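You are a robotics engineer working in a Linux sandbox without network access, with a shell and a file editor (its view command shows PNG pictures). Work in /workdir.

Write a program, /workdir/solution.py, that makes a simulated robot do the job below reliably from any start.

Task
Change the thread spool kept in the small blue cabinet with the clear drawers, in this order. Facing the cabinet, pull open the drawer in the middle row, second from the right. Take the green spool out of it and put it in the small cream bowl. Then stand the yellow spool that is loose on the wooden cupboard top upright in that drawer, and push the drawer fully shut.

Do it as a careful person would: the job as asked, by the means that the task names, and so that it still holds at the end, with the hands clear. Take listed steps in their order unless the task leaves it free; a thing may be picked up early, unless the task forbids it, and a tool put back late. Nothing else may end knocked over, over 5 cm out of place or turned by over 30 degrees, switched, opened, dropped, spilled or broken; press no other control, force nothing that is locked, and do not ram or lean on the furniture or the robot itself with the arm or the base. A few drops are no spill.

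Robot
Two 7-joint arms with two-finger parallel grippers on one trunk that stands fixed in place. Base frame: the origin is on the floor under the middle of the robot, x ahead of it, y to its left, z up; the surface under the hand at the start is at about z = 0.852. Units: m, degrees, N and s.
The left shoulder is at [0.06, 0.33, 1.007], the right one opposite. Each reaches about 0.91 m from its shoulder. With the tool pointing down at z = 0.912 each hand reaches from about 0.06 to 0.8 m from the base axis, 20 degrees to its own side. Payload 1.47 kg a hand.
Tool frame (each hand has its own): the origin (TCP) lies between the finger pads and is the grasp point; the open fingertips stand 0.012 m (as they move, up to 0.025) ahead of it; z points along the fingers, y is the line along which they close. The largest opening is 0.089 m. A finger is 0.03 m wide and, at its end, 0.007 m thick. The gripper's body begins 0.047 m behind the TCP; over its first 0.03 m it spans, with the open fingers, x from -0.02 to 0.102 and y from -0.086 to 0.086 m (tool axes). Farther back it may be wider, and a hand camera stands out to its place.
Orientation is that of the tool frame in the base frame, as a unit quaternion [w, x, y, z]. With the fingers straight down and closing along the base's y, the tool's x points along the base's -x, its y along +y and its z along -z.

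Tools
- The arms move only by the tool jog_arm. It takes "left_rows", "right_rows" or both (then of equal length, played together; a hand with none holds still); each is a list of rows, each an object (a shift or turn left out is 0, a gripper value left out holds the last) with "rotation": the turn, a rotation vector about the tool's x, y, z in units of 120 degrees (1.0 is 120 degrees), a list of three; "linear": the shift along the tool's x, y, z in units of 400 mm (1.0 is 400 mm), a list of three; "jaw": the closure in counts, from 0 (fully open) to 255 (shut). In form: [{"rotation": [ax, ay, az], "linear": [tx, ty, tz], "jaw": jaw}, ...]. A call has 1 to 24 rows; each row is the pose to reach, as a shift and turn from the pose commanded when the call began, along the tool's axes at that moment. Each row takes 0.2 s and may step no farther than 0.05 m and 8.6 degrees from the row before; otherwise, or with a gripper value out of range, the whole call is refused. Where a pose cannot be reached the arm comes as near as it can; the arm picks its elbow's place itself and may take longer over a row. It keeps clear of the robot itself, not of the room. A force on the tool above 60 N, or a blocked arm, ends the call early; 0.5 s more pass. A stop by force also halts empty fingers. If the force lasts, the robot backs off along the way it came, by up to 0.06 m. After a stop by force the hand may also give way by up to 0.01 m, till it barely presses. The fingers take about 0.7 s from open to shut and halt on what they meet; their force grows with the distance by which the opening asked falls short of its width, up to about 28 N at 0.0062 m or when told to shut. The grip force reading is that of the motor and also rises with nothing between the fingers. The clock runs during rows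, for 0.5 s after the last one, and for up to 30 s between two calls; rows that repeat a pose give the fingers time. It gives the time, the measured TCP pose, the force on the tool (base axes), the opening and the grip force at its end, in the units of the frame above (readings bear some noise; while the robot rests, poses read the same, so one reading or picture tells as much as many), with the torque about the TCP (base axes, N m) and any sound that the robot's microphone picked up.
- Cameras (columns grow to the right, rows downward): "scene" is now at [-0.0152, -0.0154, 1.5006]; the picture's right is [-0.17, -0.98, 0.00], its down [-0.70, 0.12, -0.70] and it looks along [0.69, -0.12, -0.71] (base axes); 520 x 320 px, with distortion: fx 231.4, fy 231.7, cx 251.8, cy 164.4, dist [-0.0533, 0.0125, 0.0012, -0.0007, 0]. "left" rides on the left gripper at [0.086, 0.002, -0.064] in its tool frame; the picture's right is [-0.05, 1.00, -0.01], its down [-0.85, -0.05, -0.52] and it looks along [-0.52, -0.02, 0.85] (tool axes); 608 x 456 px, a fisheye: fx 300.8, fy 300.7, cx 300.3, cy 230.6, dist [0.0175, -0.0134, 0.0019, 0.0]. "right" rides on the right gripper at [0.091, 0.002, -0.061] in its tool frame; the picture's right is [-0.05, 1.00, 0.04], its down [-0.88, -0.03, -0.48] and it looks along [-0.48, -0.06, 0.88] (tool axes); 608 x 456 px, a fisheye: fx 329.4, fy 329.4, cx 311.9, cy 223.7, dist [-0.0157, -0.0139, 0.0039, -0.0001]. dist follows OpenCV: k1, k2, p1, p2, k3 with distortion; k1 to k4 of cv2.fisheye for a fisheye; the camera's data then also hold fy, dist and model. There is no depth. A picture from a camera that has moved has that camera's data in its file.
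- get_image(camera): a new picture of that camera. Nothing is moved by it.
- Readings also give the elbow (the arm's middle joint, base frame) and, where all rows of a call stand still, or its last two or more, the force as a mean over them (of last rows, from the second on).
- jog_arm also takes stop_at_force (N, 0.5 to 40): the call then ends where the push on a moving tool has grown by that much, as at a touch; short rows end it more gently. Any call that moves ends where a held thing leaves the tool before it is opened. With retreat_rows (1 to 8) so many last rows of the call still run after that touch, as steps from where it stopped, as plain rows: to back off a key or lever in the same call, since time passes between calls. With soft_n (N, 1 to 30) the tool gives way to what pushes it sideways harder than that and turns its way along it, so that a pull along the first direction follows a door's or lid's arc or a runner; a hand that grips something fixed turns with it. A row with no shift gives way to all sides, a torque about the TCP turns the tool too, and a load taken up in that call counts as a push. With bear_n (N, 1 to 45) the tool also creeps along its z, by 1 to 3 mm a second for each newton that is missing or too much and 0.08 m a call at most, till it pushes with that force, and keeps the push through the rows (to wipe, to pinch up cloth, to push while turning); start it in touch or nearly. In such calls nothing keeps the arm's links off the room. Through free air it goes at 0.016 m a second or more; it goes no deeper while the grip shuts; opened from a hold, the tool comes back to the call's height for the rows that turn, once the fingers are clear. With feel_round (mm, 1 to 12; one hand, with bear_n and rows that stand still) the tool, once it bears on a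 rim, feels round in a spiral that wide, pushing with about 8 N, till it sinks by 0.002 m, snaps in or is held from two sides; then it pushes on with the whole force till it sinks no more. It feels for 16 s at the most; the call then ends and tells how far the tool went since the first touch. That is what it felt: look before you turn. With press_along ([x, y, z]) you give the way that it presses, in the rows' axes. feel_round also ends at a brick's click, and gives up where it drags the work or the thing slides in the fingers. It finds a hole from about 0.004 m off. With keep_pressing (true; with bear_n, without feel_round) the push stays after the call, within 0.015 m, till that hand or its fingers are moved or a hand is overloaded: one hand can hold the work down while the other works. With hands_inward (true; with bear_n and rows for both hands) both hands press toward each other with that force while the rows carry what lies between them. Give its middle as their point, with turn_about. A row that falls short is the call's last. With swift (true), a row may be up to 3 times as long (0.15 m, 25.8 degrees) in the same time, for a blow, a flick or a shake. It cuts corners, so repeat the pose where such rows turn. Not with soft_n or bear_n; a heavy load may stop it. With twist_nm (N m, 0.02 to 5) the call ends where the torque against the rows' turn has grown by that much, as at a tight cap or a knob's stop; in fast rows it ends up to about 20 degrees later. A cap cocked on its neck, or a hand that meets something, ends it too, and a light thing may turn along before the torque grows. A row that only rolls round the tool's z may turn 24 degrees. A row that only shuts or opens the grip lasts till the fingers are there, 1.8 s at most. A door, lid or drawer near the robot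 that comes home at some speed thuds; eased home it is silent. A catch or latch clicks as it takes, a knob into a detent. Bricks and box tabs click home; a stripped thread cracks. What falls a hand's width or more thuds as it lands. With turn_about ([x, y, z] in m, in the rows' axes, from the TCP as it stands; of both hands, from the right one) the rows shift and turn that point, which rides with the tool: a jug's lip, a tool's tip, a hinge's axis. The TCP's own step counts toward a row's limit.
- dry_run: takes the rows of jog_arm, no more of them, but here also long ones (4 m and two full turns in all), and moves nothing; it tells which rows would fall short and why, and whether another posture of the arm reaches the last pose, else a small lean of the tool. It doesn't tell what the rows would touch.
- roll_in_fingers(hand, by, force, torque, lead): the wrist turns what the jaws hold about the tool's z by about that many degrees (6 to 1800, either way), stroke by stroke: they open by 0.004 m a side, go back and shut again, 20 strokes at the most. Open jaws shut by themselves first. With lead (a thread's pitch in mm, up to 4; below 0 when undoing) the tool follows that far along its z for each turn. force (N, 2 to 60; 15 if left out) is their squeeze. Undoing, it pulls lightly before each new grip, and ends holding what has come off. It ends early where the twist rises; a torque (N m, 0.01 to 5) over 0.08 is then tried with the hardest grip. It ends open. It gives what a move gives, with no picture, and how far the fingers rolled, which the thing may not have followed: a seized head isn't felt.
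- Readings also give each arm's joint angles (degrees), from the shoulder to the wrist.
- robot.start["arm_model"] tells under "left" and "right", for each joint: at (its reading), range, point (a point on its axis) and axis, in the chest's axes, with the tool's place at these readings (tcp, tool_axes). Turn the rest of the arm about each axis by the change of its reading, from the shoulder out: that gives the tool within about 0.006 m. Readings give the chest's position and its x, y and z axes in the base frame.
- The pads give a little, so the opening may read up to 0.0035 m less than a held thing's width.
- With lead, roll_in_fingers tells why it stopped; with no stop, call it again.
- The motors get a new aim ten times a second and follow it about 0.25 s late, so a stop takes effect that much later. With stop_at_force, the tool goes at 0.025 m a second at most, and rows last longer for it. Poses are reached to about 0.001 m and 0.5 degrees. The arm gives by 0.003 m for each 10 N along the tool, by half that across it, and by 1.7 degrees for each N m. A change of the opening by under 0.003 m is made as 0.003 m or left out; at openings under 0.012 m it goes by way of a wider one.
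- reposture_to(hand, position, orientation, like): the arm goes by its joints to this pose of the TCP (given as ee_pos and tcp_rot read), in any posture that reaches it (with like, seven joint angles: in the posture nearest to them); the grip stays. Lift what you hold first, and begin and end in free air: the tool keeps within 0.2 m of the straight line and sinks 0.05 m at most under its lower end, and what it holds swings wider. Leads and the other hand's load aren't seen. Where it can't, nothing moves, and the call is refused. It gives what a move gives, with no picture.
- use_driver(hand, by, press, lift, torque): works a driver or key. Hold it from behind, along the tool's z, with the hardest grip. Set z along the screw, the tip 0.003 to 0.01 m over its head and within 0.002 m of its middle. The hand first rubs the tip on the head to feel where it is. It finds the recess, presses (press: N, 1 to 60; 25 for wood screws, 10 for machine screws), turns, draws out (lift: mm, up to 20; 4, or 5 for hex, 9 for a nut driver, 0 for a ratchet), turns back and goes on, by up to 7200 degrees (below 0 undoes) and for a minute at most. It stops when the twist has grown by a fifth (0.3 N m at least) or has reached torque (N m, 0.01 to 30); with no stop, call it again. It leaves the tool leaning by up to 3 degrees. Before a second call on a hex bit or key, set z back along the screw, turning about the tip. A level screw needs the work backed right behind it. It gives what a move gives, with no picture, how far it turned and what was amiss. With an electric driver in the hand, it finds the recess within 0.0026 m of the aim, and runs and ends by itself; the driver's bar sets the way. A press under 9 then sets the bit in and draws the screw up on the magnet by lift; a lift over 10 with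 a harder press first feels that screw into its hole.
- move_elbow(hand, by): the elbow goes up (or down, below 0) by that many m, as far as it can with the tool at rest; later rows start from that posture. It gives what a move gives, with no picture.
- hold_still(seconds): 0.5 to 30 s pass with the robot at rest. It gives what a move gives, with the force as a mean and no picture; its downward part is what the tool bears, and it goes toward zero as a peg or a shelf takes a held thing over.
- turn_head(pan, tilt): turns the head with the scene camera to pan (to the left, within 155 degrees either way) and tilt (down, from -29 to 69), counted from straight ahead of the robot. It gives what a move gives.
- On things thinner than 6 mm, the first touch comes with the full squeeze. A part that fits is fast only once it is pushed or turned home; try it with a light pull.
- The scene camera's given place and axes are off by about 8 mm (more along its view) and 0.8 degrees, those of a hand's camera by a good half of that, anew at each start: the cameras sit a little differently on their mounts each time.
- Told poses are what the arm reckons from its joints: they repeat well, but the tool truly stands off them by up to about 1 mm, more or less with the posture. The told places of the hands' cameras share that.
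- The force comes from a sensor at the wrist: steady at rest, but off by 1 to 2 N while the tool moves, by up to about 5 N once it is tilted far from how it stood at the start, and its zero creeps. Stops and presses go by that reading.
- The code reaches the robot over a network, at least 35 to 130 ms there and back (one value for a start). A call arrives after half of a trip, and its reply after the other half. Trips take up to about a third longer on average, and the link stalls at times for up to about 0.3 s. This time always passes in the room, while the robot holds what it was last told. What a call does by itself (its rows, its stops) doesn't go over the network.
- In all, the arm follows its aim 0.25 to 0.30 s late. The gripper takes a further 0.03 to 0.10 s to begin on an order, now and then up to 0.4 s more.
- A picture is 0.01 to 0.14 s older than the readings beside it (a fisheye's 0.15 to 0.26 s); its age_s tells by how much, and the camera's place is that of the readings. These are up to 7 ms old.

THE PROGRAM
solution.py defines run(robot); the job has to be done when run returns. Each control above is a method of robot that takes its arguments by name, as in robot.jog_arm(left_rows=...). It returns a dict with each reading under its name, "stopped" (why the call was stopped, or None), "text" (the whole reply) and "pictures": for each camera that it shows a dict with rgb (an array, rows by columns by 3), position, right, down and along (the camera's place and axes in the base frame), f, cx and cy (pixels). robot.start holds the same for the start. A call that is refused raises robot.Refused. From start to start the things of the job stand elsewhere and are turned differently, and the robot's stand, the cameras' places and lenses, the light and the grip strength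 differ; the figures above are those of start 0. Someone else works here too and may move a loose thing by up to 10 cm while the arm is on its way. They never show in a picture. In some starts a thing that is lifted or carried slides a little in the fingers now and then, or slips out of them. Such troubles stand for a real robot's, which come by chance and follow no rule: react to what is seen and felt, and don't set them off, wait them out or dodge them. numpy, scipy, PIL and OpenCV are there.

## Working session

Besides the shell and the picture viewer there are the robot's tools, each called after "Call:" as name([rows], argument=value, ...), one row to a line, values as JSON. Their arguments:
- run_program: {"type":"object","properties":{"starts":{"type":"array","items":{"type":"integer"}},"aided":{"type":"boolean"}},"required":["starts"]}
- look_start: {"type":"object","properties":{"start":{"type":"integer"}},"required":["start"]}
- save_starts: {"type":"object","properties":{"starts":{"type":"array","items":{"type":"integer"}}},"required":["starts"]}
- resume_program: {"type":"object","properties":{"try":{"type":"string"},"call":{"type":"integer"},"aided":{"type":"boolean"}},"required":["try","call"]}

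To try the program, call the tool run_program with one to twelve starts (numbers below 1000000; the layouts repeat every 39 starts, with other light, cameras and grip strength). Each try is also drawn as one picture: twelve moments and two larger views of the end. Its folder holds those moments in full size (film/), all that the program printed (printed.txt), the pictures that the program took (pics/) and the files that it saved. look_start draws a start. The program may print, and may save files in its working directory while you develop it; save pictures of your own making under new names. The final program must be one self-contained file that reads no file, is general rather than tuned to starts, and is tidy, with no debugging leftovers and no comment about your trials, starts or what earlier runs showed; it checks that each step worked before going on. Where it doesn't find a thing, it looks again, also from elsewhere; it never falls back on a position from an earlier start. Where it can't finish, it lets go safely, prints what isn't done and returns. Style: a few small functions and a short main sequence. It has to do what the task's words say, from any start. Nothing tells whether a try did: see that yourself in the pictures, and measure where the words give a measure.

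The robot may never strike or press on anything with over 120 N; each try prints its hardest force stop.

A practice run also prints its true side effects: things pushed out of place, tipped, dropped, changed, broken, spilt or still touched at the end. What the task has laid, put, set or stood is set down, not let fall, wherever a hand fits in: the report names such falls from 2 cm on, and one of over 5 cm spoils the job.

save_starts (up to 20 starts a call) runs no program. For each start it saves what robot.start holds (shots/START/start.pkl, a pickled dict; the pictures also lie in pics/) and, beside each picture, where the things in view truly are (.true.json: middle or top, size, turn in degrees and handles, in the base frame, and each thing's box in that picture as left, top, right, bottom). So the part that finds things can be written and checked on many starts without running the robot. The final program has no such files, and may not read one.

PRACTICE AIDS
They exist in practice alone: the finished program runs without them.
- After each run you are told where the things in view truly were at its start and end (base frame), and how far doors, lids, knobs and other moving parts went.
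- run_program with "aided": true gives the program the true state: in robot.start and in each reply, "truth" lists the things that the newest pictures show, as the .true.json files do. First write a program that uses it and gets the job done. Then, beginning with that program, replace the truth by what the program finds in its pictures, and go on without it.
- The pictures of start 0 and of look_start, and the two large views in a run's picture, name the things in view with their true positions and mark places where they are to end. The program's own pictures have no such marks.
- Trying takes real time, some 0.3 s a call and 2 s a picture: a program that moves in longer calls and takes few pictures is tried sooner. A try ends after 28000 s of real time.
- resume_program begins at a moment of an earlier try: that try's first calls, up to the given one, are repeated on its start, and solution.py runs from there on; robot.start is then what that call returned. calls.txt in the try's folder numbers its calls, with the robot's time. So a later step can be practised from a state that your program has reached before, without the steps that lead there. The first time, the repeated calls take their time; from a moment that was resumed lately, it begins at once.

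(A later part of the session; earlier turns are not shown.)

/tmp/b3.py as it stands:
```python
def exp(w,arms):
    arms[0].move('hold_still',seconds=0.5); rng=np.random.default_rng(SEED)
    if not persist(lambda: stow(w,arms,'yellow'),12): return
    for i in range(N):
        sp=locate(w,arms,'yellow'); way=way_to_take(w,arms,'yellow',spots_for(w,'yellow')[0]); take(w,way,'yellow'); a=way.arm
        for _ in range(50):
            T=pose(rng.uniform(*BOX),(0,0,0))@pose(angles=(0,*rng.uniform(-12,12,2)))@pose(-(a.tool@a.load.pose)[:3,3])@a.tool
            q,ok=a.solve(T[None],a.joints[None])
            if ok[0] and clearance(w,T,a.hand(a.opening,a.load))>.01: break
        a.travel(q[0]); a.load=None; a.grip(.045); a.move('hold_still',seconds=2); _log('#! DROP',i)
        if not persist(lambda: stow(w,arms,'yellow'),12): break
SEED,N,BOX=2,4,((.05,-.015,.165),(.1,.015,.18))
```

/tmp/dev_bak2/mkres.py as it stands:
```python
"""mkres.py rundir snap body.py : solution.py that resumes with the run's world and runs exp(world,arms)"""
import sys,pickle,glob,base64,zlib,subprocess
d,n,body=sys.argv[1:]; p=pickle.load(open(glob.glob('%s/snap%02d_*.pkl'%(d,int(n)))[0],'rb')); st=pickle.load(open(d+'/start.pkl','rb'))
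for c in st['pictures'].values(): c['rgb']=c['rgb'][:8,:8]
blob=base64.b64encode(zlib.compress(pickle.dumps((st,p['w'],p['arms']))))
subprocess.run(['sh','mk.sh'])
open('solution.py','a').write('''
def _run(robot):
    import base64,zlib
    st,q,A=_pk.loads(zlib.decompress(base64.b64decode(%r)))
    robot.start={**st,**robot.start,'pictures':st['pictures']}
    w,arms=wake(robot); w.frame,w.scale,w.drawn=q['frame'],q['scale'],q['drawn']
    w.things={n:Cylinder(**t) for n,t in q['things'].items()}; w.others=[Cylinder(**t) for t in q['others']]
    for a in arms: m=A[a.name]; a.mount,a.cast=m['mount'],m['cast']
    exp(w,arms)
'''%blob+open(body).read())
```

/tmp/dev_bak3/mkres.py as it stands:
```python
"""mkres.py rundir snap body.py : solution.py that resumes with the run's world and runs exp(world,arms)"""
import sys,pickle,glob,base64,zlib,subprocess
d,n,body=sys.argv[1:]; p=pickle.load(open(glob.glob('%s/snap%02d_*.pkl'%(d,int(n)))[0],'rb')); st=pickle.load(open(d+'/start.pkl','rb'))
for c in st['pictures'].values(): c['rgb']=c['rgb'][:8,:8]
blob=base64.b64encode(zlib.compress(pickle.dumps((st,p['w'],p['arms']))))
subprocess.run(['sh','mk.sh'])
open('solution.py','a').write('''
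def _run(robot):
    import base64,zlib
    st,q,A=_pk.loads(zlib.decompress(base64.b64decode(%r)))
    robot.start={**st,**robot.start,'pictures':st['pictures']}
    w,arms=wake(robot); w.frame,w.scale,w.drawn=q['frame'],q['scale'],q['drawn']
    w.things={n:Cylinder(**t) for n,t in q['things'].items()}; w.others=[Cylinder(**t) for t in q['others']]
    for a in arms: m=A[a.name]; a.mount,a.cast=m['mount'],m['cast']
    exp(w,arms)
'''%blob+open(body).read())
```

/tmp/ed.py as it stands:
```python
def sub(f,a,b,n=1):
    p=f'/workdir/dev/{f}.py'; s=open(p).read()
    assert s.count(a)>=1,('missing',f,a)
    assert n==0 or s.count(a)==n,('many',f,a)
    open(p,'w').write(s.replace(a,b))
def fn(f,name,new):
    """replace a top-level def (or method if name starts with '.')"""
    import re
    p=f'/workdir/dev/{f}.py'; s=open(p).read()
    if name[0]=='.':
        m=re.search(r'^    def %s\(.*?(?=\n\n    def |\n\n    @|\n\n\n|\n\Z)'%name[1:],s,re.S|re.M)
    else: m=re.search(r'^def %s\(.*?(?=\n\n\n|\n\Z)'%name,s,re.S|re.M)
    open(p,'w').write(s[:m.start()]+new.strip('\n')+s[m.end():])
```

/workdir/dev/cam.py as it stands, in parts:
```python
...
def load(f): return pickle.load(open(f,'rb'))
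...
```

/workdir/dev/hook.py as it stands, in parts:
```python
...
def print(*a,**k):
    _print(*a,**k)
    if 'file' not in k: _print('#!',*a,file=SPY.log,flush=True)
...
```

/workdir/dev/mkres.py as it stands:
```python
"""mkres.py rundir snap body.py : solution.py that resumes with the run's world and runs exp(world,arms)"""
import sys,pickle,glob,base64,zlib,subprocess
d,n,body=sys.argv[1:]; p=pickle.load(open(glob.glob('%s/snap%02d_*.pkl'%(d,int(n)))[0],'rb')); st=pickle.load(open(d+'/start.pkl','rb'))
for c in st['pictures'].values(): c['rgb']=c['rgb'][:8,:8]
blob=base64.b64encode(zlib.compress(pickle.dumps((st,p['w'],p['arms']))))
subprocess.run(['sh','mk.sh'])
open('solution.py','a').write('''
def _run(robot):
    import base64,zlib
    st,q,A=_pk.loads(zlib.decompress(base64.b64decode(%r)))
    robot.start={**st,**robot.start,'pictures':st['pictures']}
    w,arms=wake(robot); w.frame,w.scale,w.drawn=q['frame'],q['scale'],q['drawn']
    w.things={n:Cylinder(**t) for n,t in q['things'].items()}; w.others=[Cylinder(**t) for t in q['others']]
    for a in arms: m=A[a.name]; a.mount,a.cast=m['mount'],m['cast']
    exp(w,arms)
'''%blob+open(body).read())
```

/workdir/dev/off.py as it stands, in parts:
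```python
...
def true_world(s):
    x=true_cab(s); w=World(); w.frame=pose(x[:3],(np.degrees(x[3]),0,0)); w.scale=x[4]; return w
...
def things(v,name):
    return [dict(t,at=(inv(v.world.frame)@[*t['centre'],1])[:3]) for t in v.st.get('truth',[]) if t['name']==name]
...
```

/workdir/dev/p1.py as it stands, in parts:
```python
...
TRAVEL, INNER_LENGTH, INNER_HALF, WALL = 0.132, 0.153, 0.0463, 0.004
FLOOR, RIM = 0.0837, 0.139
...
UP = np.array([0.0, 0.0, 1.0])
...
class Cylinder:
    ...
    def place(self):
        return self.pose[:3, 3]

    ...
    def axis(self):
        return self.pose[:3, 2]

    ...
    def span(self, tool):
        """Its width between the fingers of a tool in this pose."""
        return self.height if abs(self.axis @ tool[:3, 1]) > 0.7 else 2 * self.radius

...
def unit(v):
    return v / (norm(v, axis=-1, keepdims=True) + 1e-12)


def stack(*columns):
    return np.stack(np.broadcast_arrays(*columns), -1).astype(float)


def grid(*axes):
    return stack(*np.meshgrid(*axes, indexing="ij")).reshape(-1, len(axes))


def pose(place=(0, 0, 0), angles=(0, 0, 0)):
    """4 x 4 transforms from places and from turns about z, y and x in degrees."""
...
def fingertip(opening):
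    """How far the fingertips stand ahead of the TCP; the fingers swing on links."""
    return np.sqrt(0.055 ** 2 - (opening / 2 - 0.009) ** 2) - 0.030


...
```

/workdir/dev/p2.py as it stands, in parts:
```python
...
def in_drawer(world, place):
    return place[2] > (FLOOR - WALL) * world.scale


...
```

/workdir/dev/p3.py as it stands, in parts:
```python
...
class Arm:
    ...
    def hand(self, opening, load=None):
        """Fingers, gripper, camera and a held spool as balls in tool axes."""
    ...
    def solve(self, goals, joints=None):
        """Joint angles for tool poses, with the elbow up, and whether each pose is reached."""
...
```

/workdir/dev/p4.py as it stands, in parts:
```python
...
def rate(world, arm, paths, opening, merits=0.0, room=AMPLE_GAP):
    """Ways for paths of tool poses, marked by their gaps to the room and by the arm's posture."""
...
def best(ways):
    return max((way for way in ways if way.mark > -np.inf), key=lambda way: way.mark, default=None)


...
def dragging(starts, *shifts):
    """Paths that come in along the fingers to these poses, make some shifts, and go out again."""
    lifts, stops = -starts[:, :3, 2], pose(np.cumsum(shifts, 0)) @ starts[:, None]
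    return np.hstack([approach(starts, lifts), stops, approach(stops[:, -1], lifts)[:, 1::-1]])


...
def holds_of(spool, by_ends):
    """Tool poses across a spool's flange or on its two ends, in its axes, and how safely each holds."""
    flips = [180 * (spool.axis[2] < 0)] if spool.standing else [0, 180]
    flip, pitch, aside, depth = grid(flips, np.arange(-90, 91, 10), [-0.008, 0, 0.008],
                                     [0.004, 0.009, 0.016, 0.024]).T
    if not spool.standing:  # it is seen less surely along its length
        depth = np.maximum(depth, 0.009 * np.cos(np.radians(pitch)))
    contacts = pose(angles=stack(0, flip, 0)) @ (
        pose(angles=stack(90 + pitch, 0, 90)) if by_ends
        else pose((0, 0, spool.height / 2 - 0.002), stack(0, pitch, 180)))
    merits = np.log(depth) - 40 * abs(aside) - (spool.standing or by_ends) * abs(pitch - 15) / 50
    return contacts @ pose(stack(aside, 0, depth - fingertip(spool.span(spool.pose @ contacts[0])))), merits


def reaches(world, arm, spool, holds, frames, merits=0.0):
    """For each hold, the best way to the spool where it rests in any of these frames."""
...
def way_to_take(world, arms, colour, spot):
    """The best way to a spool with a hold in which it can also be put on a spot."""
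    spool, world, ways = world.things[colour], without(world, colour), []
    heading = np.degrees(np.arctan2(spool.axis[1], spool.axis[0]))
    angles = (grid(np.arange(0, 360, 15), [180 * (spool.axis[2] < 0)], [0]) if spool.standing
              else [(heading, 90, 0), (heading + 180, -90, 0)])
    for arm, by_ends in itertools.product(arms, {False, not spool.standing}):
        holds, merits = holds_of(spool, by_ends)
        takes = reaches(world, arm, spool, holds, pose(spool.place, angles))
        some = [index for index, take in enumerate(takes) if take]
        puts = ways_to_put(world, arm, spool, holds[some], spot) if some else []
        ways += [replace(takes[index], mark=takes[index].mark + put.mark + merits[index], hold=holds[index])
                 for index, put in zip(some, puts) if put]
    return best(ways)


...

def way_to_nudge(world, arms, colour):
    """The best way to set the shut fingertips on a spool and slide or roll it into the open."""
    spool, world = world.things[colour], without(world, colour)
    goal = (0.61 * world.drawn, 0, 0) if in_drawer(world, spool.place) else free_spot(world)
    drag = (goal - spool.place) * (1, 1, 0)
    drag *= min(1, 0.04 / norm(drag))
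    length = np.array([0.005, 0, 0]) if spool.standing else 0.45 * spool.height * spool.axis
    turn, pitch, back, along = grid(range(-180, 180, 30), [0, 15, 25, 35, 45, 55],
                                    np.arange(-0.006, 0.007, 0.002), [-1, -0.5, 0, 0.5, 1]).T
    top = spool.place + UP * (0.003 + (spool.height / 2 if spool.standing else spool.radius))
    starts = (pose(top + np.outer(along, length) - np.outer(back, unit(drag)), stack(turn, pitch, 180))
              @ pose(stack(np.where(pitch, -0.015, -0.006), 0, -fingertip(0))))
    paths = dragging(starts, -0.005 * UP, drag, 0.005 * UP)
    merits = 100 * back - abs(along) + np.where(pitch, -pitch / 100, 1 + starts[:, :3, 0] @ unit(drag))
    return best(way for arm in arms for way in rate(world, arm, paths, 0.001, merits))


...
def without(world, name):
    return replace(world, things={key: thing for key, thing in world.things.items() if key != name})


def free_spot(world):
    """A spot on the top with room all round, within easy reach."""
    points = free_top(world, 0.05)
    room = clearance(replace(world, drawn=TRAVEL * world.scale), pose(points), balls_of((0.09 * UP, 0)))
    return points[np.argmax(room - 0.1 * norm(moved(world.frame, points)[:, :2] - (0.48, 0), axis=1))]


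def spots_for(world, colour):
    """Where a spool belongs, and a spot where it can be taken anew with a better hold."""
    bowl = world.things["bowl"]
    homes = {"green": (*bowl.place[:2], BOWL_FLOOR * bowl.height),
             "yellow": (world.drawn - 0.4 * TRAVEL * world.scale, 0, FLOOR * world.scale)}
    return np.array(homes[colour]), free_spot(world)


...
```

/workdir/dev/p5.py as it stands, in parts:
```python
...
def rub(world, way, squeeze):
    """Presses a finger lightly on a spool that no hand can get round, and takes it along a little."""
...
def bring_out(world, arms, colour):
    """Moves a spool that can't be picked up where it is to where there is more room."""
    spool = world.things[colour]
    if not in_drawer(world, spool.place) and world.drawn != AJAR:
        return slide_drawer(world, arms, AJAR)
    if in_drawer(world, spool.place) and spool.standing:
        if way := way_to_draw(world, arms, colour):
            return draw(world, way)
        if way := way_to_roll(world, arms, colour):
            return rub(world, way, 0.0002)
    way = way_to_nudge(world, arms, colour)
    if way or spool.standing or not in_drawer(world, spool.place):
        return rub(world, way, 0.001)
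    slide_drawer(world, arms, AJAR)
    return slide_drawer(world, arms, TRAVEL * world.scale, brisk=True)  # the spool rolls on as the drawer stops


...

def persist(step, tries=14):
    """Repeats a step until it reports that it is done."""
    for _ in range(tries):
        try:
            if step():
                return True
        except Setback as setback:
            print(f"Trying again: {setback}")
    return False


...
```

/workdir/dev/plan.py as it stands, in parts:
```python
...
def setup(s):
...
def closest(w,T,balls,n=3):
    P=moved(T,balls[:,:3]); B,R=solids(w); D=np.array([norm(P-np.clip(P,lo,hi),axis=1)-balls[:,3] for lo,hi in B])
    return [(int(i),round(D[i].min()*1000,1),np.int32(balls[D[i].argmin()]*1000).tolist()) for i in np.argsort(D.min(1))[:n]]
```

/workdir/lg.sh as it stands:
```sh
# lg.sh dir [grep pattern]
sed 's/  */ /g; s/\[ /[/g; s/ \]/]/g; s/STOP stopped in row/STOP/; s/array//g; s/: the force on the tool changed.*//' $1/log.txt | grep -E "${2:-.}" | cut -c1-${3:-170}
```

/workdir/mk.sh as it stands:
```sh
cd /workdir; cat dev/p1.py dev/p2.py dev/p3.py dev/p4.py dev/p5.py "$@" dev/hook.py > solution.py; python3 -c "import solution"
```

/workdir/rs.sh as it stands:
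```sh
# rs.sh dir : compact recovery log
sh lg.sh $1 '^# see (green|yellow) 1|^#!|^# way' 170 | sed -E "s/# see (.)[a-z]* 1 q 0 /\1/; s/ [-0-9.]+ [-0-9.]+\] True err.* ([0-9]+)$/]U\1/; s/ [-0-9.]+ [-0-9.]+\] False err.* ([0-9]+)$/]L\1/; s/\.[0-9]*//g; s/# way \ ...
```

Call:
resume_program(try="042_start97", call=268, aided=true)

```text
start 97: the program ran to its end; ended at 488 s after 24 calls; force stops 0; side effects: thread spool tipped; picture: runs/043_start97/film.png
truly, at the start (base frame, m): middle third trimmings cabinet drawer middle [0.653, 0.156, 0.925], slid to 0.0256 (shut 0.0, open 0.13); thread spool middle [0.652, 0.168, 0.932], turned -16.0 degrees; small bowl middle [0.397, 0.122, 0.853], turned -108.0 degrees; thread spool middle [0.592, -0.08, 0.851], turned 47.0 degrees; middle third trimmings cabinet drawer inside top [0.654, 0.156, 0.91], turned -92.0 degrees; button middle [0.634, 0.032, 0.982], turned 108.0 degrees; dial middle [0.488, -0.043, 0.877], turned to 0.0 degrees (shut 0.0, open 355.0); top right trimmings cabinet drawer middle [0.674, 0.049, 0.995], slid to 0.0 (shut 0.0, open 0.13); drying timer middle [0.488, -0.043, 0.846], turned -92.0 degrees; button middle [0.637, 0.04, 0.912], turned -39.0 degrees; middle right trimmings cabinet drawer middle [0.674, 0.049, 0.925], slid to 0.0 (shut 0.0, open 0.13); button middle [0.664, 0.058, 0.912], turned -58.0 degrees; button middle [0.654, 0.138, 0.982], turned -60.0 degrees; button middle [0.615, 0.038, 0.842], turned -85.0 degrees; top third trimmings cabinet drawer middle [0.678, 0.155, 0.995], slid to 0.0 (shut 0.0, open 0.13); water bottle cap middle [0.62, -0.372, 1.028], turned -92.0 degrees
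truly, at the end (base frame, m): middle third trimmings cabinet drawer middle [0.551, 0.16, 0.925], slid to 0.1277 (shut 0.0, open 0.13); thread spool middle [0.399, 0.122, 0.858], turned -38.0 degrees; small bowl middle [0.397, 0.122, 0.853], turned -108.0 degrees; thread spool middle [0.543, 0.174, 0.924], turned -176.0 degrees; middle third trimmings cabinet drawer inside top [0.552, 0.16, 0.91], turned -92.0 degrees; top third trimmings cabinet drawer middle [0.678, 0.155, 0.995], slid to 0.0 (shut 0.0, open 0.13); button middle [0.633, 0.275, 0.982], turned -92.0 degrees; button middle [0.634, 0.032, 0.982], turned 108.0 degrees; thread spool middle [0.649, 0.162, 0.863], turned -92.0 degrees; button middle [0.637, 0.04, 0.912], turned -39.0 degrees; top second trimmings cabinet drawer middle [0.683, 0.261, 0.995], slid to 0.0 (shut 0.0, open 0.13); top right trimmings cabinet drawer middle [0.674, 0.049, 0.995], slid to 0.0 (shut 0.0, open 0.13); button middle [0.655, 0.296, 0.982], turned -23.0 degrees; button middle [0.664, 0.058, 0.912], turned -58.0 degrees; crayon middle [0.684, 0.247, 0.914], turned -1.0 degrees; middle second trimmings cabinet drawer middle [0.683, 0.261, 0.925], slid to 0.0 (shut 0.0, open 0.13)
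truly, parts that move: middle third trimmings cabinet drawer slides from 0 (shut) to 130 (open) mm: 25.6 at the start, 25.6 to 129.6 on the way, 127.7 at the end; dial turns from 0 (shut) to 355 (open) degrees: 0 at the start, 0 to 0 on the way, 0 at the end; top right trimmings cabinet drawer slides from 0 (shut) to 130 (open) mm: 0 at the start, 0 to 0 on the way, 0 at the end; middle right trimmings cabinet drawer slides from 0 (shut) to 130 (open) mm: 0 at the start, 0 to 0 on the way, 0 at the end; top third trimmings cabinet drawer slides from 0 (shut) to 130 (open) mm: 0 at the start, 0 to 0 on the way, 0 at the end; top second trimmings cabinet drawer slides from 0 (shut) to 130 (open) mm: 0 at the start, 0 to 0 on the way, 0 at the end; top left trimmings cabinet drawer slides from 0 (shut) to 130 (open) mm: 0 at the start, 0 to 0 on the way, 0 at the end; middle second trimmings cabinet drawer slides from 0 (shut) to 130 (open) mm: 0 at the start, 0 to 0 on the way, 0 at the end
cpu 0 calls 24
```

```bash
cd /workdir && sh lg.sh runs/043_start97 . 90 | sed 's/ op .*//' | paste - - ; ls runs/043_start97/pics; python3 - <<'E'
import pickle,glob,cv2,numpy as np
ims=[pickle.load(open(f,'rb'))['pic']['rgb'] for f in sorted(glob.glob('/workdir/runs/043_start97/snap*'))]
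cv2.imwrite('/tmp/o.png',np.vstack([np.hstack(ims[:2]),np.hstack(ims[2:4])])[...,::-1])
E
```

```text
3 SNAP 0 left	# sp [47. -16.7 95.3] [129.6]
4 464.6 jog l [39.1 -19.9 140.1] [0 25] F [-0.2 0.2 0.3]	# sp [47. -16.7 95.3] [129.6]
5 465.9 jog l [39.1 -19.6 137.9] [0 25] F [-0.1 0.3 0.1]	# sp [47. -16.7 95.3] [129.6]
6 467.0 jog l [39.8 -20.8 135.9] [0 25] F [-0.2 0.5 0.1]	# sp [47. -16.7 95.3] [129.6]
7 468.3 jog l [39.5 -19.5 133.5] [0 25] F [-0.2 0.5 0.2]	# sp [47. -16.7 95.3] [129.6]
8 469.4 jog l [38.6 -19.5 132.7] [0 25] F [-0. 0.3 0.]	# sp [47. -16.7 95.3] [129.6]
9 470.8 jog l [39.6 -19.8 130.3] [0 25] F [-0.5 0.1 1.6]	# sp [46. -16.8 94.3] [129.6]
10 472.1 jog l [38.5 -19.5 130.2] [0 25] F [-0.2 -0.3 4.6]	# sp [45. -16.8 94.3] [129.6]
12 SNAP 1 left	13 474.5 jog l [42.7 -18.3 130.8] [0 25] F [-0.7 -1.6 4.5]
# sp [48. -16.7 94.3] [129.6]	14 475.8 jog l [48.5 -13.8 130.8] [0 25] F [-1. -1.8 5.7]
# sp [50. -17.6 94.3] [129.6]	15 476.9 jog l [53.7 -11.4 130.7] [1 25] F [0.3 -2.1 5.9]
# sp [52. -17.5 94.3] [129.6]	16 478.0 jog l [59. -8.2 130.1] [0 25] F [0.1 -2.1 6.2]
# sp [55. -17.4 95.3] [129.5]	17 479.0 jog l [64. -5.4 127.6] [0 25] F [0.5 -1.4 4.4]
# sp [57.9 -15.2 95.3] [128.20000000000002]	18 480.2 jog l [68.6 -1.4 128.3] [0 25] F [-0.1 0.1 0.1]
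# sp [56.9 -13.3 94.3] [127.7]	20 SNAP 2 left
21 482.5 jog l [68.9 -1.5 158.3] [0 25] F [-0.3 0.3 0.3]	# sp [56.9 -13.3 94.3] [127.7]
24 SNAP 3 left	# sp [56.9 -13.3 94.3] [127.7]
#! cpu 0 calls 24	
319_left.json
319_left.png
328_left.json
328_left.png
336_left.json
336_left.png
341_left.json
341_left.png
```

View /tmp/o.png

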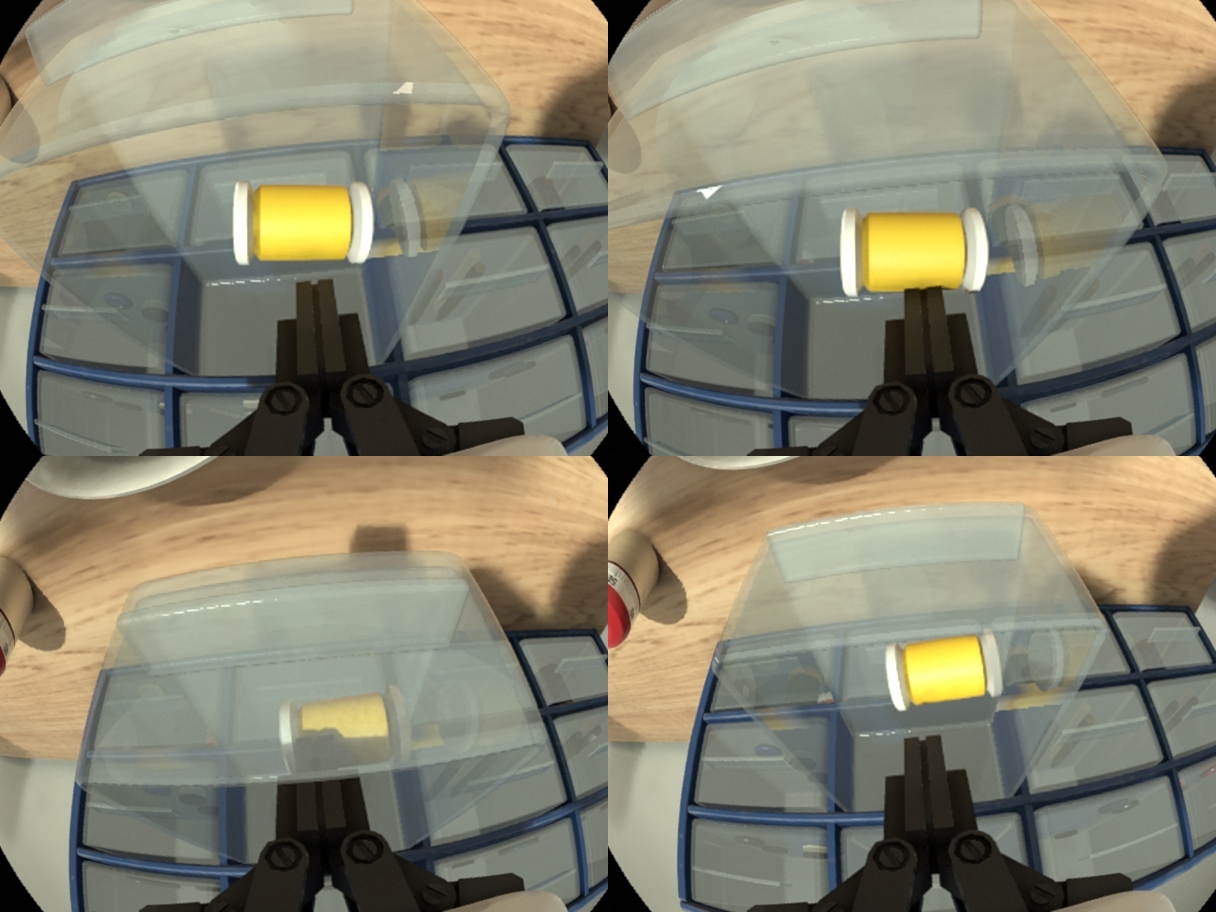

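```bash
cd /workdir && cat /tmp/cov2.py; sh mk.sh; time python3 /tmp/cov2.py 8; nproc
```

```text
import os; os.environ['OMP_NUM_THREADS']=os.environ['OPENBLAS_NUM_THREADS']='1'
exec(open('/workdir/dev/plan.py').read())
from multiprocessing import Pool
def one(a):
    s,fx,fy,hd=a; w,arms,now=setup(s); k=w.scale; r,h=.0152*k,.046*k
    c,sn=abs(np.cos(np.radians(hd))),abs(np.sin(np.radians(hd))); ex,ey=h/2*c+r*sn,h/2*sn+r*c
    lo,hi=(TRAVEL-WALL-INNER_LENGTH)*k+ex,(TRAVEL-WALL)*k-ex
    w.things.pop('green',0)
    w.things['yellow']=sp=Cylinder(pose((lo+fx*(hi-lo),fy*(INNER_HALF*k-ey),FLOOR*k+r),(hd,90,0)),r,h)
    for c in (0,1):
        way=way_to_take(w,arms,'yellow',spots_for(w,'yellow')[c])
        if way: return 'TR'[c]+'%d'%min(9,way.gap*1000)
    way=way_to_nudge(w,arms,'yellow')
    return 'N%d'%min(9,way.gap*1000) if way else '--'
X=[0,.15,.3,.6,.85,1]; Y=[0,.5,1]; H=[0,30,60,90,135]
for s in map(int,sys.argv[1:]):
    with Pool() as p: R=np.reshape(p.map(one,[(s,x,y,h) for y in Y for h in H for x in X],1),(len(Y),len(H),-1))
    print(s,H)
    for y,r in zip(Y,R): print('%.1f'%y,' | '.join(' '.join(q) for q in r))
8 [0, 30, 60, 90, 135]
0.0 -- N9 R5 R5 R6 N9 | N2 N9 N9 R4 R4 N9 | -- N6 N8 N9 R2 R2 | -- -- N8 N5 N9 N5 | N2 N8 N9 N9 R2 R2
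0.5 N3 N7 N9 N9 N8 N7 | N5 N8 N9 N8 R6 N8 | -- N5 N8 N9 R2 R2 | -- -- N7 N9 N8 N5 | -- N8 N9 R4 R2 N9
1.0 -- N4 N5 N7 N7 N5 | -- N6 N8 N7 N9 N9 | -- N2 N6 N9 N8 R3 | -- -- N7 N9 N9 N4 | -- N8 N8 R4 R2 N3
2
real	0m42.273s
user	1m20.911s
sys	0m1.112s
```

```bash
cd /workdir && rm -rf /tmp/dev_bak4 && cp -r dev /tmp/dev_bak4 && cat dev/plan.py && python3 - <<'E'
exec(open('/tmp/ed.py').read())
sub('p4','''    angles = (grid(np.arange(0, 360, 15), [180 * (spool.axis[2] < 0)], [0]) if spool.standing
              else [(heading, 90, 0), (heading + 180, -90, 0)])
''','''    tilt = 180 * (spool.axis[2] < 0) if spool.standing else 90
    frames = pose(spool.place, (heading, tilt, 0)) @ pose(angles=stack(np.arange(0, 360, 15), 0, 0))
''')
sub('p4','reaches(world, arm, spool, holds, pose(spool.place, angles))','reaches(world, arm, spool, holds, frames)')
sub('p4','''        pose(angles=stack(90 + pitch, 0, 90)) if by_ends
''','''        pose(angles=stack(90 + pitch, 0, 90)) @ pose((0, 0, 0.004 - spool.radius)) if by_ends
''')
E
sh mk.sh; cat > /tmp/cov2.py <<'E'
import os; os.environ['OMP_NUM_THREADS']=os.environ['OPENBLAS_NUM_THREADS']='1'
exec(open('/workdir/dev/plan.py').read())
from multiprocessing import Pool
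def one(a):
    s,fx,fy,hd=a; w,arms,now=setup(s); k=w.scale; r,h=.0148*k,.046*k
    c,sn=abs(np.cos(np.radians(hd))),abs(np.sin(np.radians(hd))); ex,ey=h/2*c+r*sn,h/2*sn+r*c
    lo,hi=(TRAVEL-WALL-INNER_LENGTH)*k+ex,(TRAVEL-WALL)*k-ex
    w.things.pop('green',0)
    w.things['yellow']=sp=Cylinder(pose((np.clip(fx,lo,hi),fy*(INNER_HALF*k-ey),FLOOR*k+r),(hd,90,0)),r,h)
    for c in (1,):
        way=way_to_take(w,arms,'yellow',spots_for(w,'yellow')[c])
        if way: return 'RE'[int(sp.span(way.poses[2])>.04)]+'%d'%min(9,way.gap*1000)
    way=way_to_nudge(w,arms,'yellow')
    return 'n.' if way else '--'
X=[0,.02,.035,.05,.065,.08,.095,.2]; Y=[0,.3,.6,1]; H=[0,30,60,90,135]
for s in map(int,sys.argv[1:]):
    with Pool() as p: R=np.reshape(p.map(one,[(s,x,y,h) for y in Y for h in H for x in X],1),(len(Y),len(H),-1))
    print(s,H)
    for y,r in zip(Y,R): print('%.1f'%y,' | '.join(' '.join(q) for q in r))
E
time python3 /tmp/cov2.py 8
```

```text
exec(open('/workdir/dev/off.py').read())
for _p in '345': exec(compile(open(f'/workdir/dev/p{_p}.py').read(),f'/workdir/dev/p{_p}.py','exec'))
class Stub:
    def __init__(s,n): s.start=pickle.load(open(f'/workdir/shots/{n}/start.pkl','rb'))
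def setup(s):
    w,arms=wake(Stub(s)); t=true_world(s); w.frame,w.scale=t.frame,t.scale; k=w.scale; T=truth(s)
    for a in arms: a.state[a.name+'_joint angles']=REST
    now=[t for t in T if t['name']=='middle third trimmings cabinet drawer'][0]['now']; w.drawn=TRAVEL*k
    w.others=[Cylinder(pose((-0.04*k,0.54*k,0)),.04,.235)]
    for t in T:
        if 'centre' not in t: continue
        p=(inv(w.frame)@[*t['centre'],1])[:3]
        if t['name']=='drying timer': w.others.append(Cylinder(pose(p),.04,.08))
        if t['name']=='small bowl': w.things['bowl']=Cylinder(pose(p),t['size'][0]/2,t['size'][2])
        if t['name']=='thread spool':
            if p[2]>.05 and abs(p[1])<.05 and p[2]<.13: w.things['green']=Cylinder(pose(p+[w.drawn-now,0,0]),t['size'][0]/2,t['size'][2])
            elif p[2]<.05 and (p[0]>0 or p[1]>.169*k): w.things['yellow']=Cylinder(pose(p),t['size'][0]/2,t['size'][2])
    return w,arms,now
def say(way):
    if not way: return 'NONE'
    e=way.poses[2]; a=Rotation.from_matrix(e[:3,:3]).as_euler('ZYX',degrees=True)
    return '%s y%d p%d %s gap%.1f m%.1f'%(way.arm.name[0],round(a[0]),round(a[1]),'up' if norm((way.poses[1]-e)[:2,3])<1e-4 else 'ax',way.gap*1000,way.mark)
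def at_snap(d,n):
    """world and arms as the run had them at a snapshot"""
    p=pickle.load(open(glob.glob('%s/snap%02d_*.pkl'%(d,n))[0],'rb')); r=Stub(0); r.start=pickle.load(open(d+'/start.pkl','rb'))
    w,arms=wake(r); q=p['w']; w.frame,w.scale,w.drawn=q['frame'],q['scale'],q['drawn']
    w.things={n:Cylinder(**t) for n,t in q['things'].items()}; w.others=[Cylinder(**t) for t in q['others']]
    for a in arms: a.state.update(p['st']); m=p['arms'][a.name]; a.mount,a.cast=m['mount'],m['cast']
    return w,arms
def closest(w,T,balls,n=3):
    P=moved(T,balls[:,:3]); B,R=solids(w); D=np.array([norm(P-np.clip(P,lo,hi),axis=1)-balls[:,3] for lo,hi in B])
    return [(int(i),round(D[i].min()*1000,1),np.int32(balls[D[i].argmin()]*1000).tolist()) for i in np.argsort(D.min(1))[:n]]
8 [0, 30, 60, 90, 135]
0.0 n. R4 R3 R4 R4 R3 R2 n. | n. n. n. R2 R4 E4 R4 n. | -- n. E2 E3 E6 E5 R3 R2 | -- E2 E4 E5 E6 E6 E6 E4 | -- n. R3 E2 E4 E9 E4 R2
0.3 n. n. n. n. n. n. n. n. | n. n. n. n. E2 R7 R3 n. | -- n. E2 E5 E5 E3 R5 R2 | -- n. n. n. n. n. n. n. | n. R2 R3 n. R5 E5 E4 R2
0.6 n. n. n. n. n. n. n. n. | n. n. n. n. E3 E3 R2 n. | -- n. E2 E4 E2 E4 R5 R2 | -- n. n. n. n. n. n. n. | -- R2 n. R3 R5 E4 E3 n.
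1.0 n. n. n. n. n. n. n. n. | n. n. n. n. E2 E2 R2 n. | -- n. n. n. n. n. R2 R3 | -- n. n. n. n. n. n. n. | -- n. R2 R2 R2 R2 n. n.
real	2m12.492s
user	4m15.014s
sys	0m5.863s
```

```bash
cd /workdir && cat > /tmp/d1.py <<'E'
exec(open('/workdir/dev/plan.py').read())
w,arms,now=setup(8); k=w.scale; r,h=.0148*k,.046*k; print(k,w.drawn); w.things.pop('green'); w.things.pop('yellow')
for x in (.065,.07,.075,.08):
  for roll in (0,5,10):
    T=pose((x,0,FLOOR*k+r),(0,roll,0))@pose(angles=(90,0,180))@pose((0,0,.004-fingertip(2*r)))
    print(x,roll,closest(w,T,arms[0].hand(2*r+.004)),[a.solve(np.array([T,T@pose(angles=(180,0,0))]))[1] for a in arms])
print(sorted(round(true_world(s).scale,3) for s in range(39)))
E
python3 /tmp/d1.py
```

```text
0.9784476314759051 0.12915508735481948
0.065 0 [(16, np.float64(-3.2), [-11, -40, -70, 11]), (6, np.float64(-0.5), [4, -58, -43, 7]), (7, np.float64(10.2), [-12, 19, 21, 3])] [array([ True,  True]), array([False, False])]
0.065 5 [(16, np.float64(-1.4), [0, -54, -53, 7]), (6, np.float64(5.3), [4, -58, -43, 7]), (11, np.float64(8.3), [4, 49, -37, 7])] [array([ True,  True]), array([False, False])]
0.065 10 [(16, np.float64(-0.1), [0, -54, -53, 7]), (11, np.float64(2.3), [4, 49, -37, 7]), (7, np.float64(6.8), [-12, 19, 21, 3])] [array([ True,  True]), array([False, False])]
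0.07 0 [(16, np.float64(1.6), [-11, -40, -70, 11]), (6, np.float64(4.5), [4, -58, -43, 7]), (7, np.float64(10.2), [-12, 19, 21, 3])] [array([ True,  True]), array([False, False])]
0.07 5 [(16, np.float64(0.3), [0, -54, -53, 7]), (11, np.float64(6.2), [4, 41, -32, 7]), (7, np.float64(8.5), [-12, 19, 21, 3])] [array([ True,  True]), array([False, False])]
0.07 10 [(11, np.float64(0.3), [4, 41, -32, 7]), (16, np.float64(4.8), [0, -54, -53, 7]), (7, np.float64(6.8), [-12, 19, 21, 3])] [array([ True,  True]), array([False, False])]
0.075 0 [(16, np.float64(3.5), [0, -54, -53, 7]), (11, np.float64(8.8), [4, 41, -32, 7]), (6, np.float64(9.5), [4, -58, -43, 7])] [array([ True,  True]), array([False, False])]
0.075 5 [(11, np.float64(3.2), [4, 41, -32, 7]), (16, np.float64(4.1), [0, -54, -53, 7]), (7, np.float64(8.5), [-12, 19, 21, 3])] [array([ True,  True]), array([False, False])]
0.075 10 [(11, np.float64(-1.9), [4, 41, -32, 7]), (7, np.float64(6.8), [-12, 19, 21, 3]), (16, np.float64(8.5), [4, -58, -43, 7])] [array([ True,  True]), array([False, False])]
0.08 0 [(16, np.float64(5.8), [0, -54, -53, 7]), (11, np.float64(6.6), [4, 41, -32, 7]), (7, np.float64(10.2), [-12, 19, 21, 3])] [array([ True,  True]), array([False, False])]
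0.08 5 [(11, np.float64(2.3), [4, 41, -32, 7]), (7, np.float64(8.5), [-12, 19, 21, 3]), (16, np.float64(8.6), [0, -54, -53, 7])] [array([ True,  True]), array([False, False])]
0.08 10 [(11, np.float64(-2.3), [4, 32, -26, 7]), (7, np.float64(6.8), [-12, 19, 21, 3]), (16, np.float64(12.3), [4, -58, -43, 7])] [array([ True,  True]), array([False, False])]
[np.float64(0.879), np.float64(0.885), np.float64(0.888), np.float64(0.888), np.float64(0.888), np.float64(0.894), np.float64(0.901), np.float64(0.903), np.float64(0.908), np.float64(0.909), np.float64(0.911), np.float64(0.917), np.float64(0.918), np.float64(0.92), np.float64(0.946), np.float64(0.969), np.float64(0.969), np.float64(0.972), np.float64(0.973), np.float64(0.975), np.float64(0.978), np.float64(0.978), np.float64(0.982), np.float64(0.983), np.float64(0.984), np.float64(0.99), np.float64(0.993), np.float64(0.994), np.float64(1.0), np.float64(1.002), np.float64(1.004), np.float64(1.006), np.float64(1.014), np.float64(1.014), np.float64(1.015), np.float64(1.015), np.float64(1.016), np.float64(1.02), np.float64(1.021)]
```

```bash
cd /workdir && python3 - <<'E'
exec(open('/tmp/ed.py').read())
sub('p4','''    heading = np.degrees(np.arctan2(spool.axis[1], spool.axis[0]))
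    tilt = 180 * (spool.axis[2] < 0) if spool.standing else 90
    frames = pose(spool.place, (heading, tilt, 0)) @ pose(angles=stack(np.arange(0, 360, 15), 0, 0))
''','''    if spool.standing:
        angles, spins = (0, 180 * (spool.axis[2] < 0), 0), np.arange(0, 360, 15)
    else:
        angles = np.degrees(np.arctan2(spool.axis[1], spool.axis[0])), 90, 0
        spins = np.add.outer([0, 180], [0, -7, 7, -15, 15]).ravel()
    frames = pose(spool.place, angles) @ pose(angles=stack(spins, 0, 0))
''')
sub('p1','''def stack(*columns):''','''def shortened(v, most):
    return unit(v) * min(norm(v), most)


def stack(*columns):''')
fn('p4','way_to_nudge','''
def way_to_nudge(world, arms, colour):
    """The best way to set a fingertip on a spool, roll it a little and drag it by its flange into the open."""
    spool, world = world.things[colour], without(world, colour)
    goal = (0.6 * world.drawn, 0, 0) if in_drawer(world, spool.place) else free_spot(world)
    needed = (goal - spool.place) * (1, 1, 0)
    slide = needed @ spool.axis * spool.axis
    roll = shortened(needed - slide, 0.01)
    top = spool.place + UP * (0.003 + (spool.height / 2 if spool.standing else spool.radius))
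    turn, pitch = grid(range(-180, 180, 15), range(15, 56, 10)).T
    starts = (pose(top - roll / 2 + shortened(2 * slide, 0.2 * spool.height), stack(turn, pitch, 180))
              @ pose((-0.011, 0, 0.002 - fingertip(0))))
    drag = 2 * roll + shortened(slide, 0.03) + shortened(slide, 0.004)
    paths = dragging(starts, -0.005 * UP, drag, 0.005 * UP)
    return best(way for arm in arms for way in rate(world, arm, paths, 0.001, -pitch / 100))
''')
sub('p5','def persist(step, tries=14):','def persist(step, tries=30):')
E
sed -i 's/,12)/,20)/g' /tmp/b3.py; python3 dev/mkres.py runs/042_start97 7 /tmp/b3.py
```

```text
(no output)
```

Call:
resume_program(try="042_start97", call=263, aided=true)

```text
start 97: the program ran to its end; ended at 1485 s after 577 calls; force stops 0; side effects: thread spool tipped; picture: runs/044_start97/film.png
truly, at the start (base frame, m): middle third trimmings cabinet drawer middle [0.653, 0.156, 0.925], slid to 0.0256 (shut 0.0, open 0.13); thread spool middle [0.652, 0.168, 0.932], turned -16.0 degrees; small bowl middle [0.397, 0.122, 0.853], turned -108.0 degrees; thread spool middle [0.592, -0.08, 0.851], turned 47.0 degrees; middle third trimmings cabinet drawer inside top [0.654, 0.156, 0.91], turned -92.0 degrees; button middle [0.634, 0.032, 0.982], turned 108.0 degrees; dial middle [0.488, -0.043, 0.877], turned to 0.0 degrees (shut 0.0, open 355.0); top right trimmings cabinet drawer middle [0.674, 0.049, 0.995], slid to 0.0 (shut 0.0, open 0.13); drying timer middle [0.488, -0.043, 0.846], turned -92.0 degrees; button middle [0.637, 0.04, 0.912], turned -39.0 degrees; middle right trimmings cabinet drawer middle [0.674, 0.049, 0.925], slid to 0.0 (shut 0.0, open 0.13); button middle [0.664, 0.058, 0.912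], turned -58.0 degrees; button middle [0.654, 0.138, 0.982], turned -60.0 degrees; button middle [0.615, 0.038, 0.842], turned -85.0 degrees; top third trimmings cabinet drawer middle [0.678, 0.155, 0.995], slid to 0.0 (shut 0.0, open 0.13); water bottle cap middle [0.62, -0.372, 1.028], turned -92.0 degrees
truly, at the end (base frame, m): middle third trimmings cabinet drawer middle [0.549, 0.16, 0.925], slid to 0.1296 (shut 0.0, open 0.13); thread spool middle [0.399, 0.122, 0.858], turned -38.0 degrees; small bowl middle [0.397, 0.122, 0.853], turned -108.0 degrees; thread spool middle [0.517, 0.132, 0.924], turned -97.0 degrees; middle third trimmings cabinet drawer inside top [0.551, 0.16, 0.91], turned -92.0 degrees; button middle [0.633, 0.275, 0.982], turned -92.0 degrees; dial middle [0.488, -0.043, 0.877], turned to 0.0 degrees (shut 0.0, open 355.0); top third trimmings cabinet drawer middle [0.678, 0.155, 0.995], slid to 0.0 (shut 0.0, open 0.13); button middle [0.655, 0.296, 0.982], turned -23.0 degrees; drying timer middle [0.488, -0.043, 0.846], turned -92.0 degrees; button middle [0.637, 0.04, 0.912], turned -39.0 degrees; top second trimmings cabinet drawer middle [0.683, 0.261, 0.995], slid to 0.0 (shut 0.0, open 0.13); top right trimmings cabinet drawer middle [0.674, 0.049, 0.995], slid to 0.0 (shut 0.0, open 0.13); thread spool middle [0.649, 0.162, 0.863], turned -92.0 degrees; button middle [0.615, 0.038, 0.842], turned -85.0 degrees; middle second trimmings cabinet drawer middle [0.683, 0.261, 0.925], slid to 0.0 (shut 0.0, open 0.13)
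truly, parts that move: middle third trimmings cabinet drawer slides from 0 (shut) to 130 (open) mm: 25.6 at the start, 24.3 to 129.6 on the way, 129.6 at the end; dial turns from 0 (shut) to 355 (open) degrees: 0 at the start, 0 to 0 on the way, 0 at the end; top right trimmings cabinet drawer slides from 0 (shut) to 130 (open) mm: 0 at the start, 0 to 0 on the way, 0 at the end; middle right trimmings cabinet drawer slides from 0 (shut) to 130 (open) mm: 0 at the start, 0 to 0 on the way, 0 at the end; top third trimmings cabinet drawer slides from 0 (shut) to 130 (open) mm: 0 at the start, 0 to 0 on the way, 0 at the end; top second trimmings cabinet drawer slides from 0 (shut) to 130 (open) mm: 0 at the start, 0 to 0 on the way, 0 at the end; top left trimmings cabinet drawer slides from 0 (shut) to 130 (open) mm: 0 at the start, 0 to 0 on the way, 0 at the end; middle second trimmings cabinet drawer slides from 0 (shut) to 130 (open) mm: 0 at the start, 0 to 0 on the way, 0 at the end
cpu 49 calls 577
```

```bash
cd /workdir && sh rs.sh runs/044_start97
```

```text
y[47 -14 96 82]L90|l 0, 25 gap 12|y[78 29 95 -2]L90|l 0, 25 gap 12|l 0, 25 gap 12|y[81 28 95 -1]L90|l 0, 25 gap 12|l 0, 25 gap 12|y[81 28 95 -2]L90|l 0, 25 gap 12|l 0, 25 gap 12|y[81 29 95 -4]L90|l 0, 25 gap 12|l 0, 25 gap 12|y[81 29 95 -4]L90|l 0, 25 gap 12|l 0, 25 gap 12|y[81 29 95 -3]L90|l 0, 25 gap 12|l 0, 25 gap 12|y[81 29 95 -3]L90|l 0, 25 gap 12|l 0, 25 gap 12|y[81 29 95 -5]L90|l 0, 25 gap 12|l 0, 25 gap 12|y[81 28 95 -1]L90|l 0, 25 gap 12|l 0, 25 gap 12|y[81 29 94 -2]L90|l 0, 25 gap 12|l 0, 25 gap 12|y[80 29 95 -2]L90|l 0, 25 gap 12|l 0, 25 gap 12|y[81 29 94 -0]L90|l 0, 25 gap 12|l 0, 25 gap 12|y[81 28 94 -2]L90|l 0, 25 gap 12|l 0, 25 gap 12|y[81 29 94 -2]L90|l 0, 25 gap 12|l 0, 25 gap 12|y[81 29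 95 -2]L90|l 0, 25 gap 12|l 0, 25 gap 12|y[81 29 94 -2]L90|l 0, 25 gap 12|l 0, 25 gap 12|y[81 29 94 -2]L90|l 0, 25 gap 12|l 0, 25 gap 12|y[81 29 95 -2]L90|l 0, 25 gap 12|l 0, 25 gap 12|y[81 29 94 0]L90|l 0, 25 gap 12|l 0, 25 gap 12|cpu 49 calls 577|
```

```bash
cd /workdir && sh lg.sh runs/044_start97 . 100 | grep -v -e ' rep ' -e SNAP | sed 's/ q\[.*\]//; s/ q\[.*//' | head -36
```

```text
# see yellow 1 q 0 [47.7 -14.1 96. 82.9 14.7 45.7] False err [0.7 2.6 0.7 0.2 0.7] 90
# way ('left', ([0, 25]), 'gap 12.0 mark -4.7')
10 463.3 jog l j252 [283. -158.8 430.7] [24 18] F [-0.4 0.4 -0.1] op 0.0 
13 469.5 jog l 10 [68.5 -5.3 192.9] [0 25] F [-0.1 0.6 0.] op 0.0 
14 472.6 jog l 4 [42.9 -4.3 139.1] [0 25] F [0.1 0.3 0.1] op 0.0 
15 475.6 jog l 2 [42.9 -3.5 130.8] [0 25] F [-0.3 -0. 0.4] op 0.0 STOP 1
16 478.3 jog l 12 [65.6 15. 129.4] [0 25] F [-0.6 0.2 0.2] op 0.0 
17 479.6 jog l [65.3 15.3 134.7] [0 25] F [-0.2 0.3 -0.1] op 0.0 
18 482.4 jog l [91.5 14.5 193.3] [0 25] F [-0.4 0.3 0.1] op 0.0 
19 483.8 jog l [68.3 -5. 192.6] [0 25] F [-0.1 0.3 0.3] op 0.0 
20 485.5 jog l [99.2 -3.8 232.7] [0 25] F [-0.2 0.1 -0.1] op 0.0 
# see yellow 1 q 0 [79.1 28.4 95.3 -1.5 14. 44.4] False err [1.1 -0.4 1. -0.5 -0.6] 90
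# see yellow 2 q 0 [78.7 28.3 95.3 -4. 14. 44.1] False err [0.7 -0.4 1. -0.5 -0.9] 90
# see yellow 1 q 0 [78.8 29.3 95.1 -2.6 13.8 44.2] False err [0.9 0.6 0.8 -0.7 -0.8] 90
# way ('left', ([0, 25]), 'gap 12.0 mark -4.7')
37 508.4 jog l j45 [283. -158.7 430.5] [23 19] F [-0.2 0.4 0.1] op 73.6 
40 515.4 jog l 10 [181.7 0.5 174.8] [0 25] F [-0.3 0.1 -0.1] op 73.6 
41 518.5 jog l 6 [156.1 -0.7 119.2] [0 25] F [-0.2 0.4 0.1] op 73.6 
42 524.4 jog l 13 [47.1 0.5 119.3] [0 25] F [-0.2 0.4 -0.2] op 73.6 
43 525.5 jog l 10 [45.3 -0.5 119.1] [0 25] F [-0. 0.5 -0.5] op 73.6 
44 527.4 jog l [72.5 0.8 173.7] [0 25] F [-0.3 0.6 -0.2] op 73.6 
45 529.0 jog l [100.8 0.4 214.5] [0 25] F [-0.1 0.5 -0.1] op 73.6 
# way ('left', ([0, 25]), 'gap 12.0 mark -4.6')
46 530.0 jog l j45 [100.5 0.1 214.4] [0 25] F [-0.3 0.4 -0.1] op 73.6 
48 533.7 jog l 10 [78.7 0. 173.8] [0 25] F [-0.1 0.1 0.] op 73.6 
49 536.8 jog l 6 [52.9 -0.7 119.8] [0 25] F [-0.1 0.4 0.] op 73.6 
50 537.9 jog l j114 [53. -0.4 119.5] [0 25] F [-0.5 -0. 0.] op 61.1 
51 539.3 jog l [146.5 -0.1 119.5] [0 25] F [-0.4 1.9 0.1] op 61.1 
52 542.2 jog l 10 [156.8 -0. 119.3] [0 25] F [-0.4 0.4 0.3] op 61.1 STOP
53 543.3 jog l j45 [156.6 -0. 120.4] [-1 25] F [-0.3 0.3 0.] op 72.9 
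54 545.0 jog l [181.7 -0.2 174.] [0 25] F [-0.2 0.4 -0.2] op 72.9 
55 546.7 jog l [211.7 0.4 214.2] [0 25] F [-0.5 0.4 0.6] op 72.9 
# see yellow 1 q 0 [81.4 28.7 95. -1.5 13.6 44.5] False err [0.5 -0.2 0.6 -0.9 -0.5] 90
# way ('left', ([0, 25]), 'gap 12.0 mark -4.7')
66 561.3 jog l j45 [283.4 -159. 431.] [24 19] F [-0.2 0.3 -0.2] op 72.9 
69 567.5 jog l 10 [181.6 -0.7 174.4] [0 25] F [-0.3 0.6 -0.1] op 72.9 
```

```bash
cd /workdir && python3 - <<'E'
exec(open('/tmp/ed.py').read())
fn('p4','way_to_nudge','''
def way_to_nudge(world, arms, colour):
    """The best way to set a fingertip on a spool, and roll it or drag it by its flange toward more room."""
    spool, world = world.things[colour], without(world, colour)
    middle = np.clip(spool.place[0], 0.5 * world.drawn, 0.65 * world.drawn), 0, 0
    needed = ((middle if in_drawer(world, spool.place) else free_spot(world)) - spool.place) * (1, 1, 0)
    along = needed @ spool.axis * spool.axis
    if norm(along) > norm(needed - along):
        lead, drag = 0.2 * spool.height * unit(along), min(norm(along) + 0.004, 0.04) * unit(along)
    else:
        lead, drag = np.outer([-0.5, 2], min(norm(needed - along), 0.008) * unit(needed - along))
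    top = spool.place + UP * (0.003 + (spool.height / 2 if spool.standing else spool.radius))
    turn, pitch, share = grid(range(-180, 180, 15), range(15, 56, 10), [0, 0.5, 1]).T
    starts = (pose(top + np.outer(share, lead), stack(turn, pitch, 180))
              @ pose((-0.011, 0, 0.002 - fingertip(0))))
    paths = dragging(starts, -0.005 * UP, drag, 0.005 * UP)
    merits = share + abs(starts[:, :3, 1] @ unit(drag)) - pitch / 100
    return best(way for arm in arms for way in rate(world, arm, paths, 0.001, merits))
''')
sub('p1','''def shortened(v, most):
    return unit(v) * min(norm(v), most)


''','')
sub('p5','rub(world, way, 0.001)','rub(world, way, 0.0005)')
E
python3 dev/mkres.py runs/042_start97 7 /tmp/b3.py
```

```text
(no output)
```

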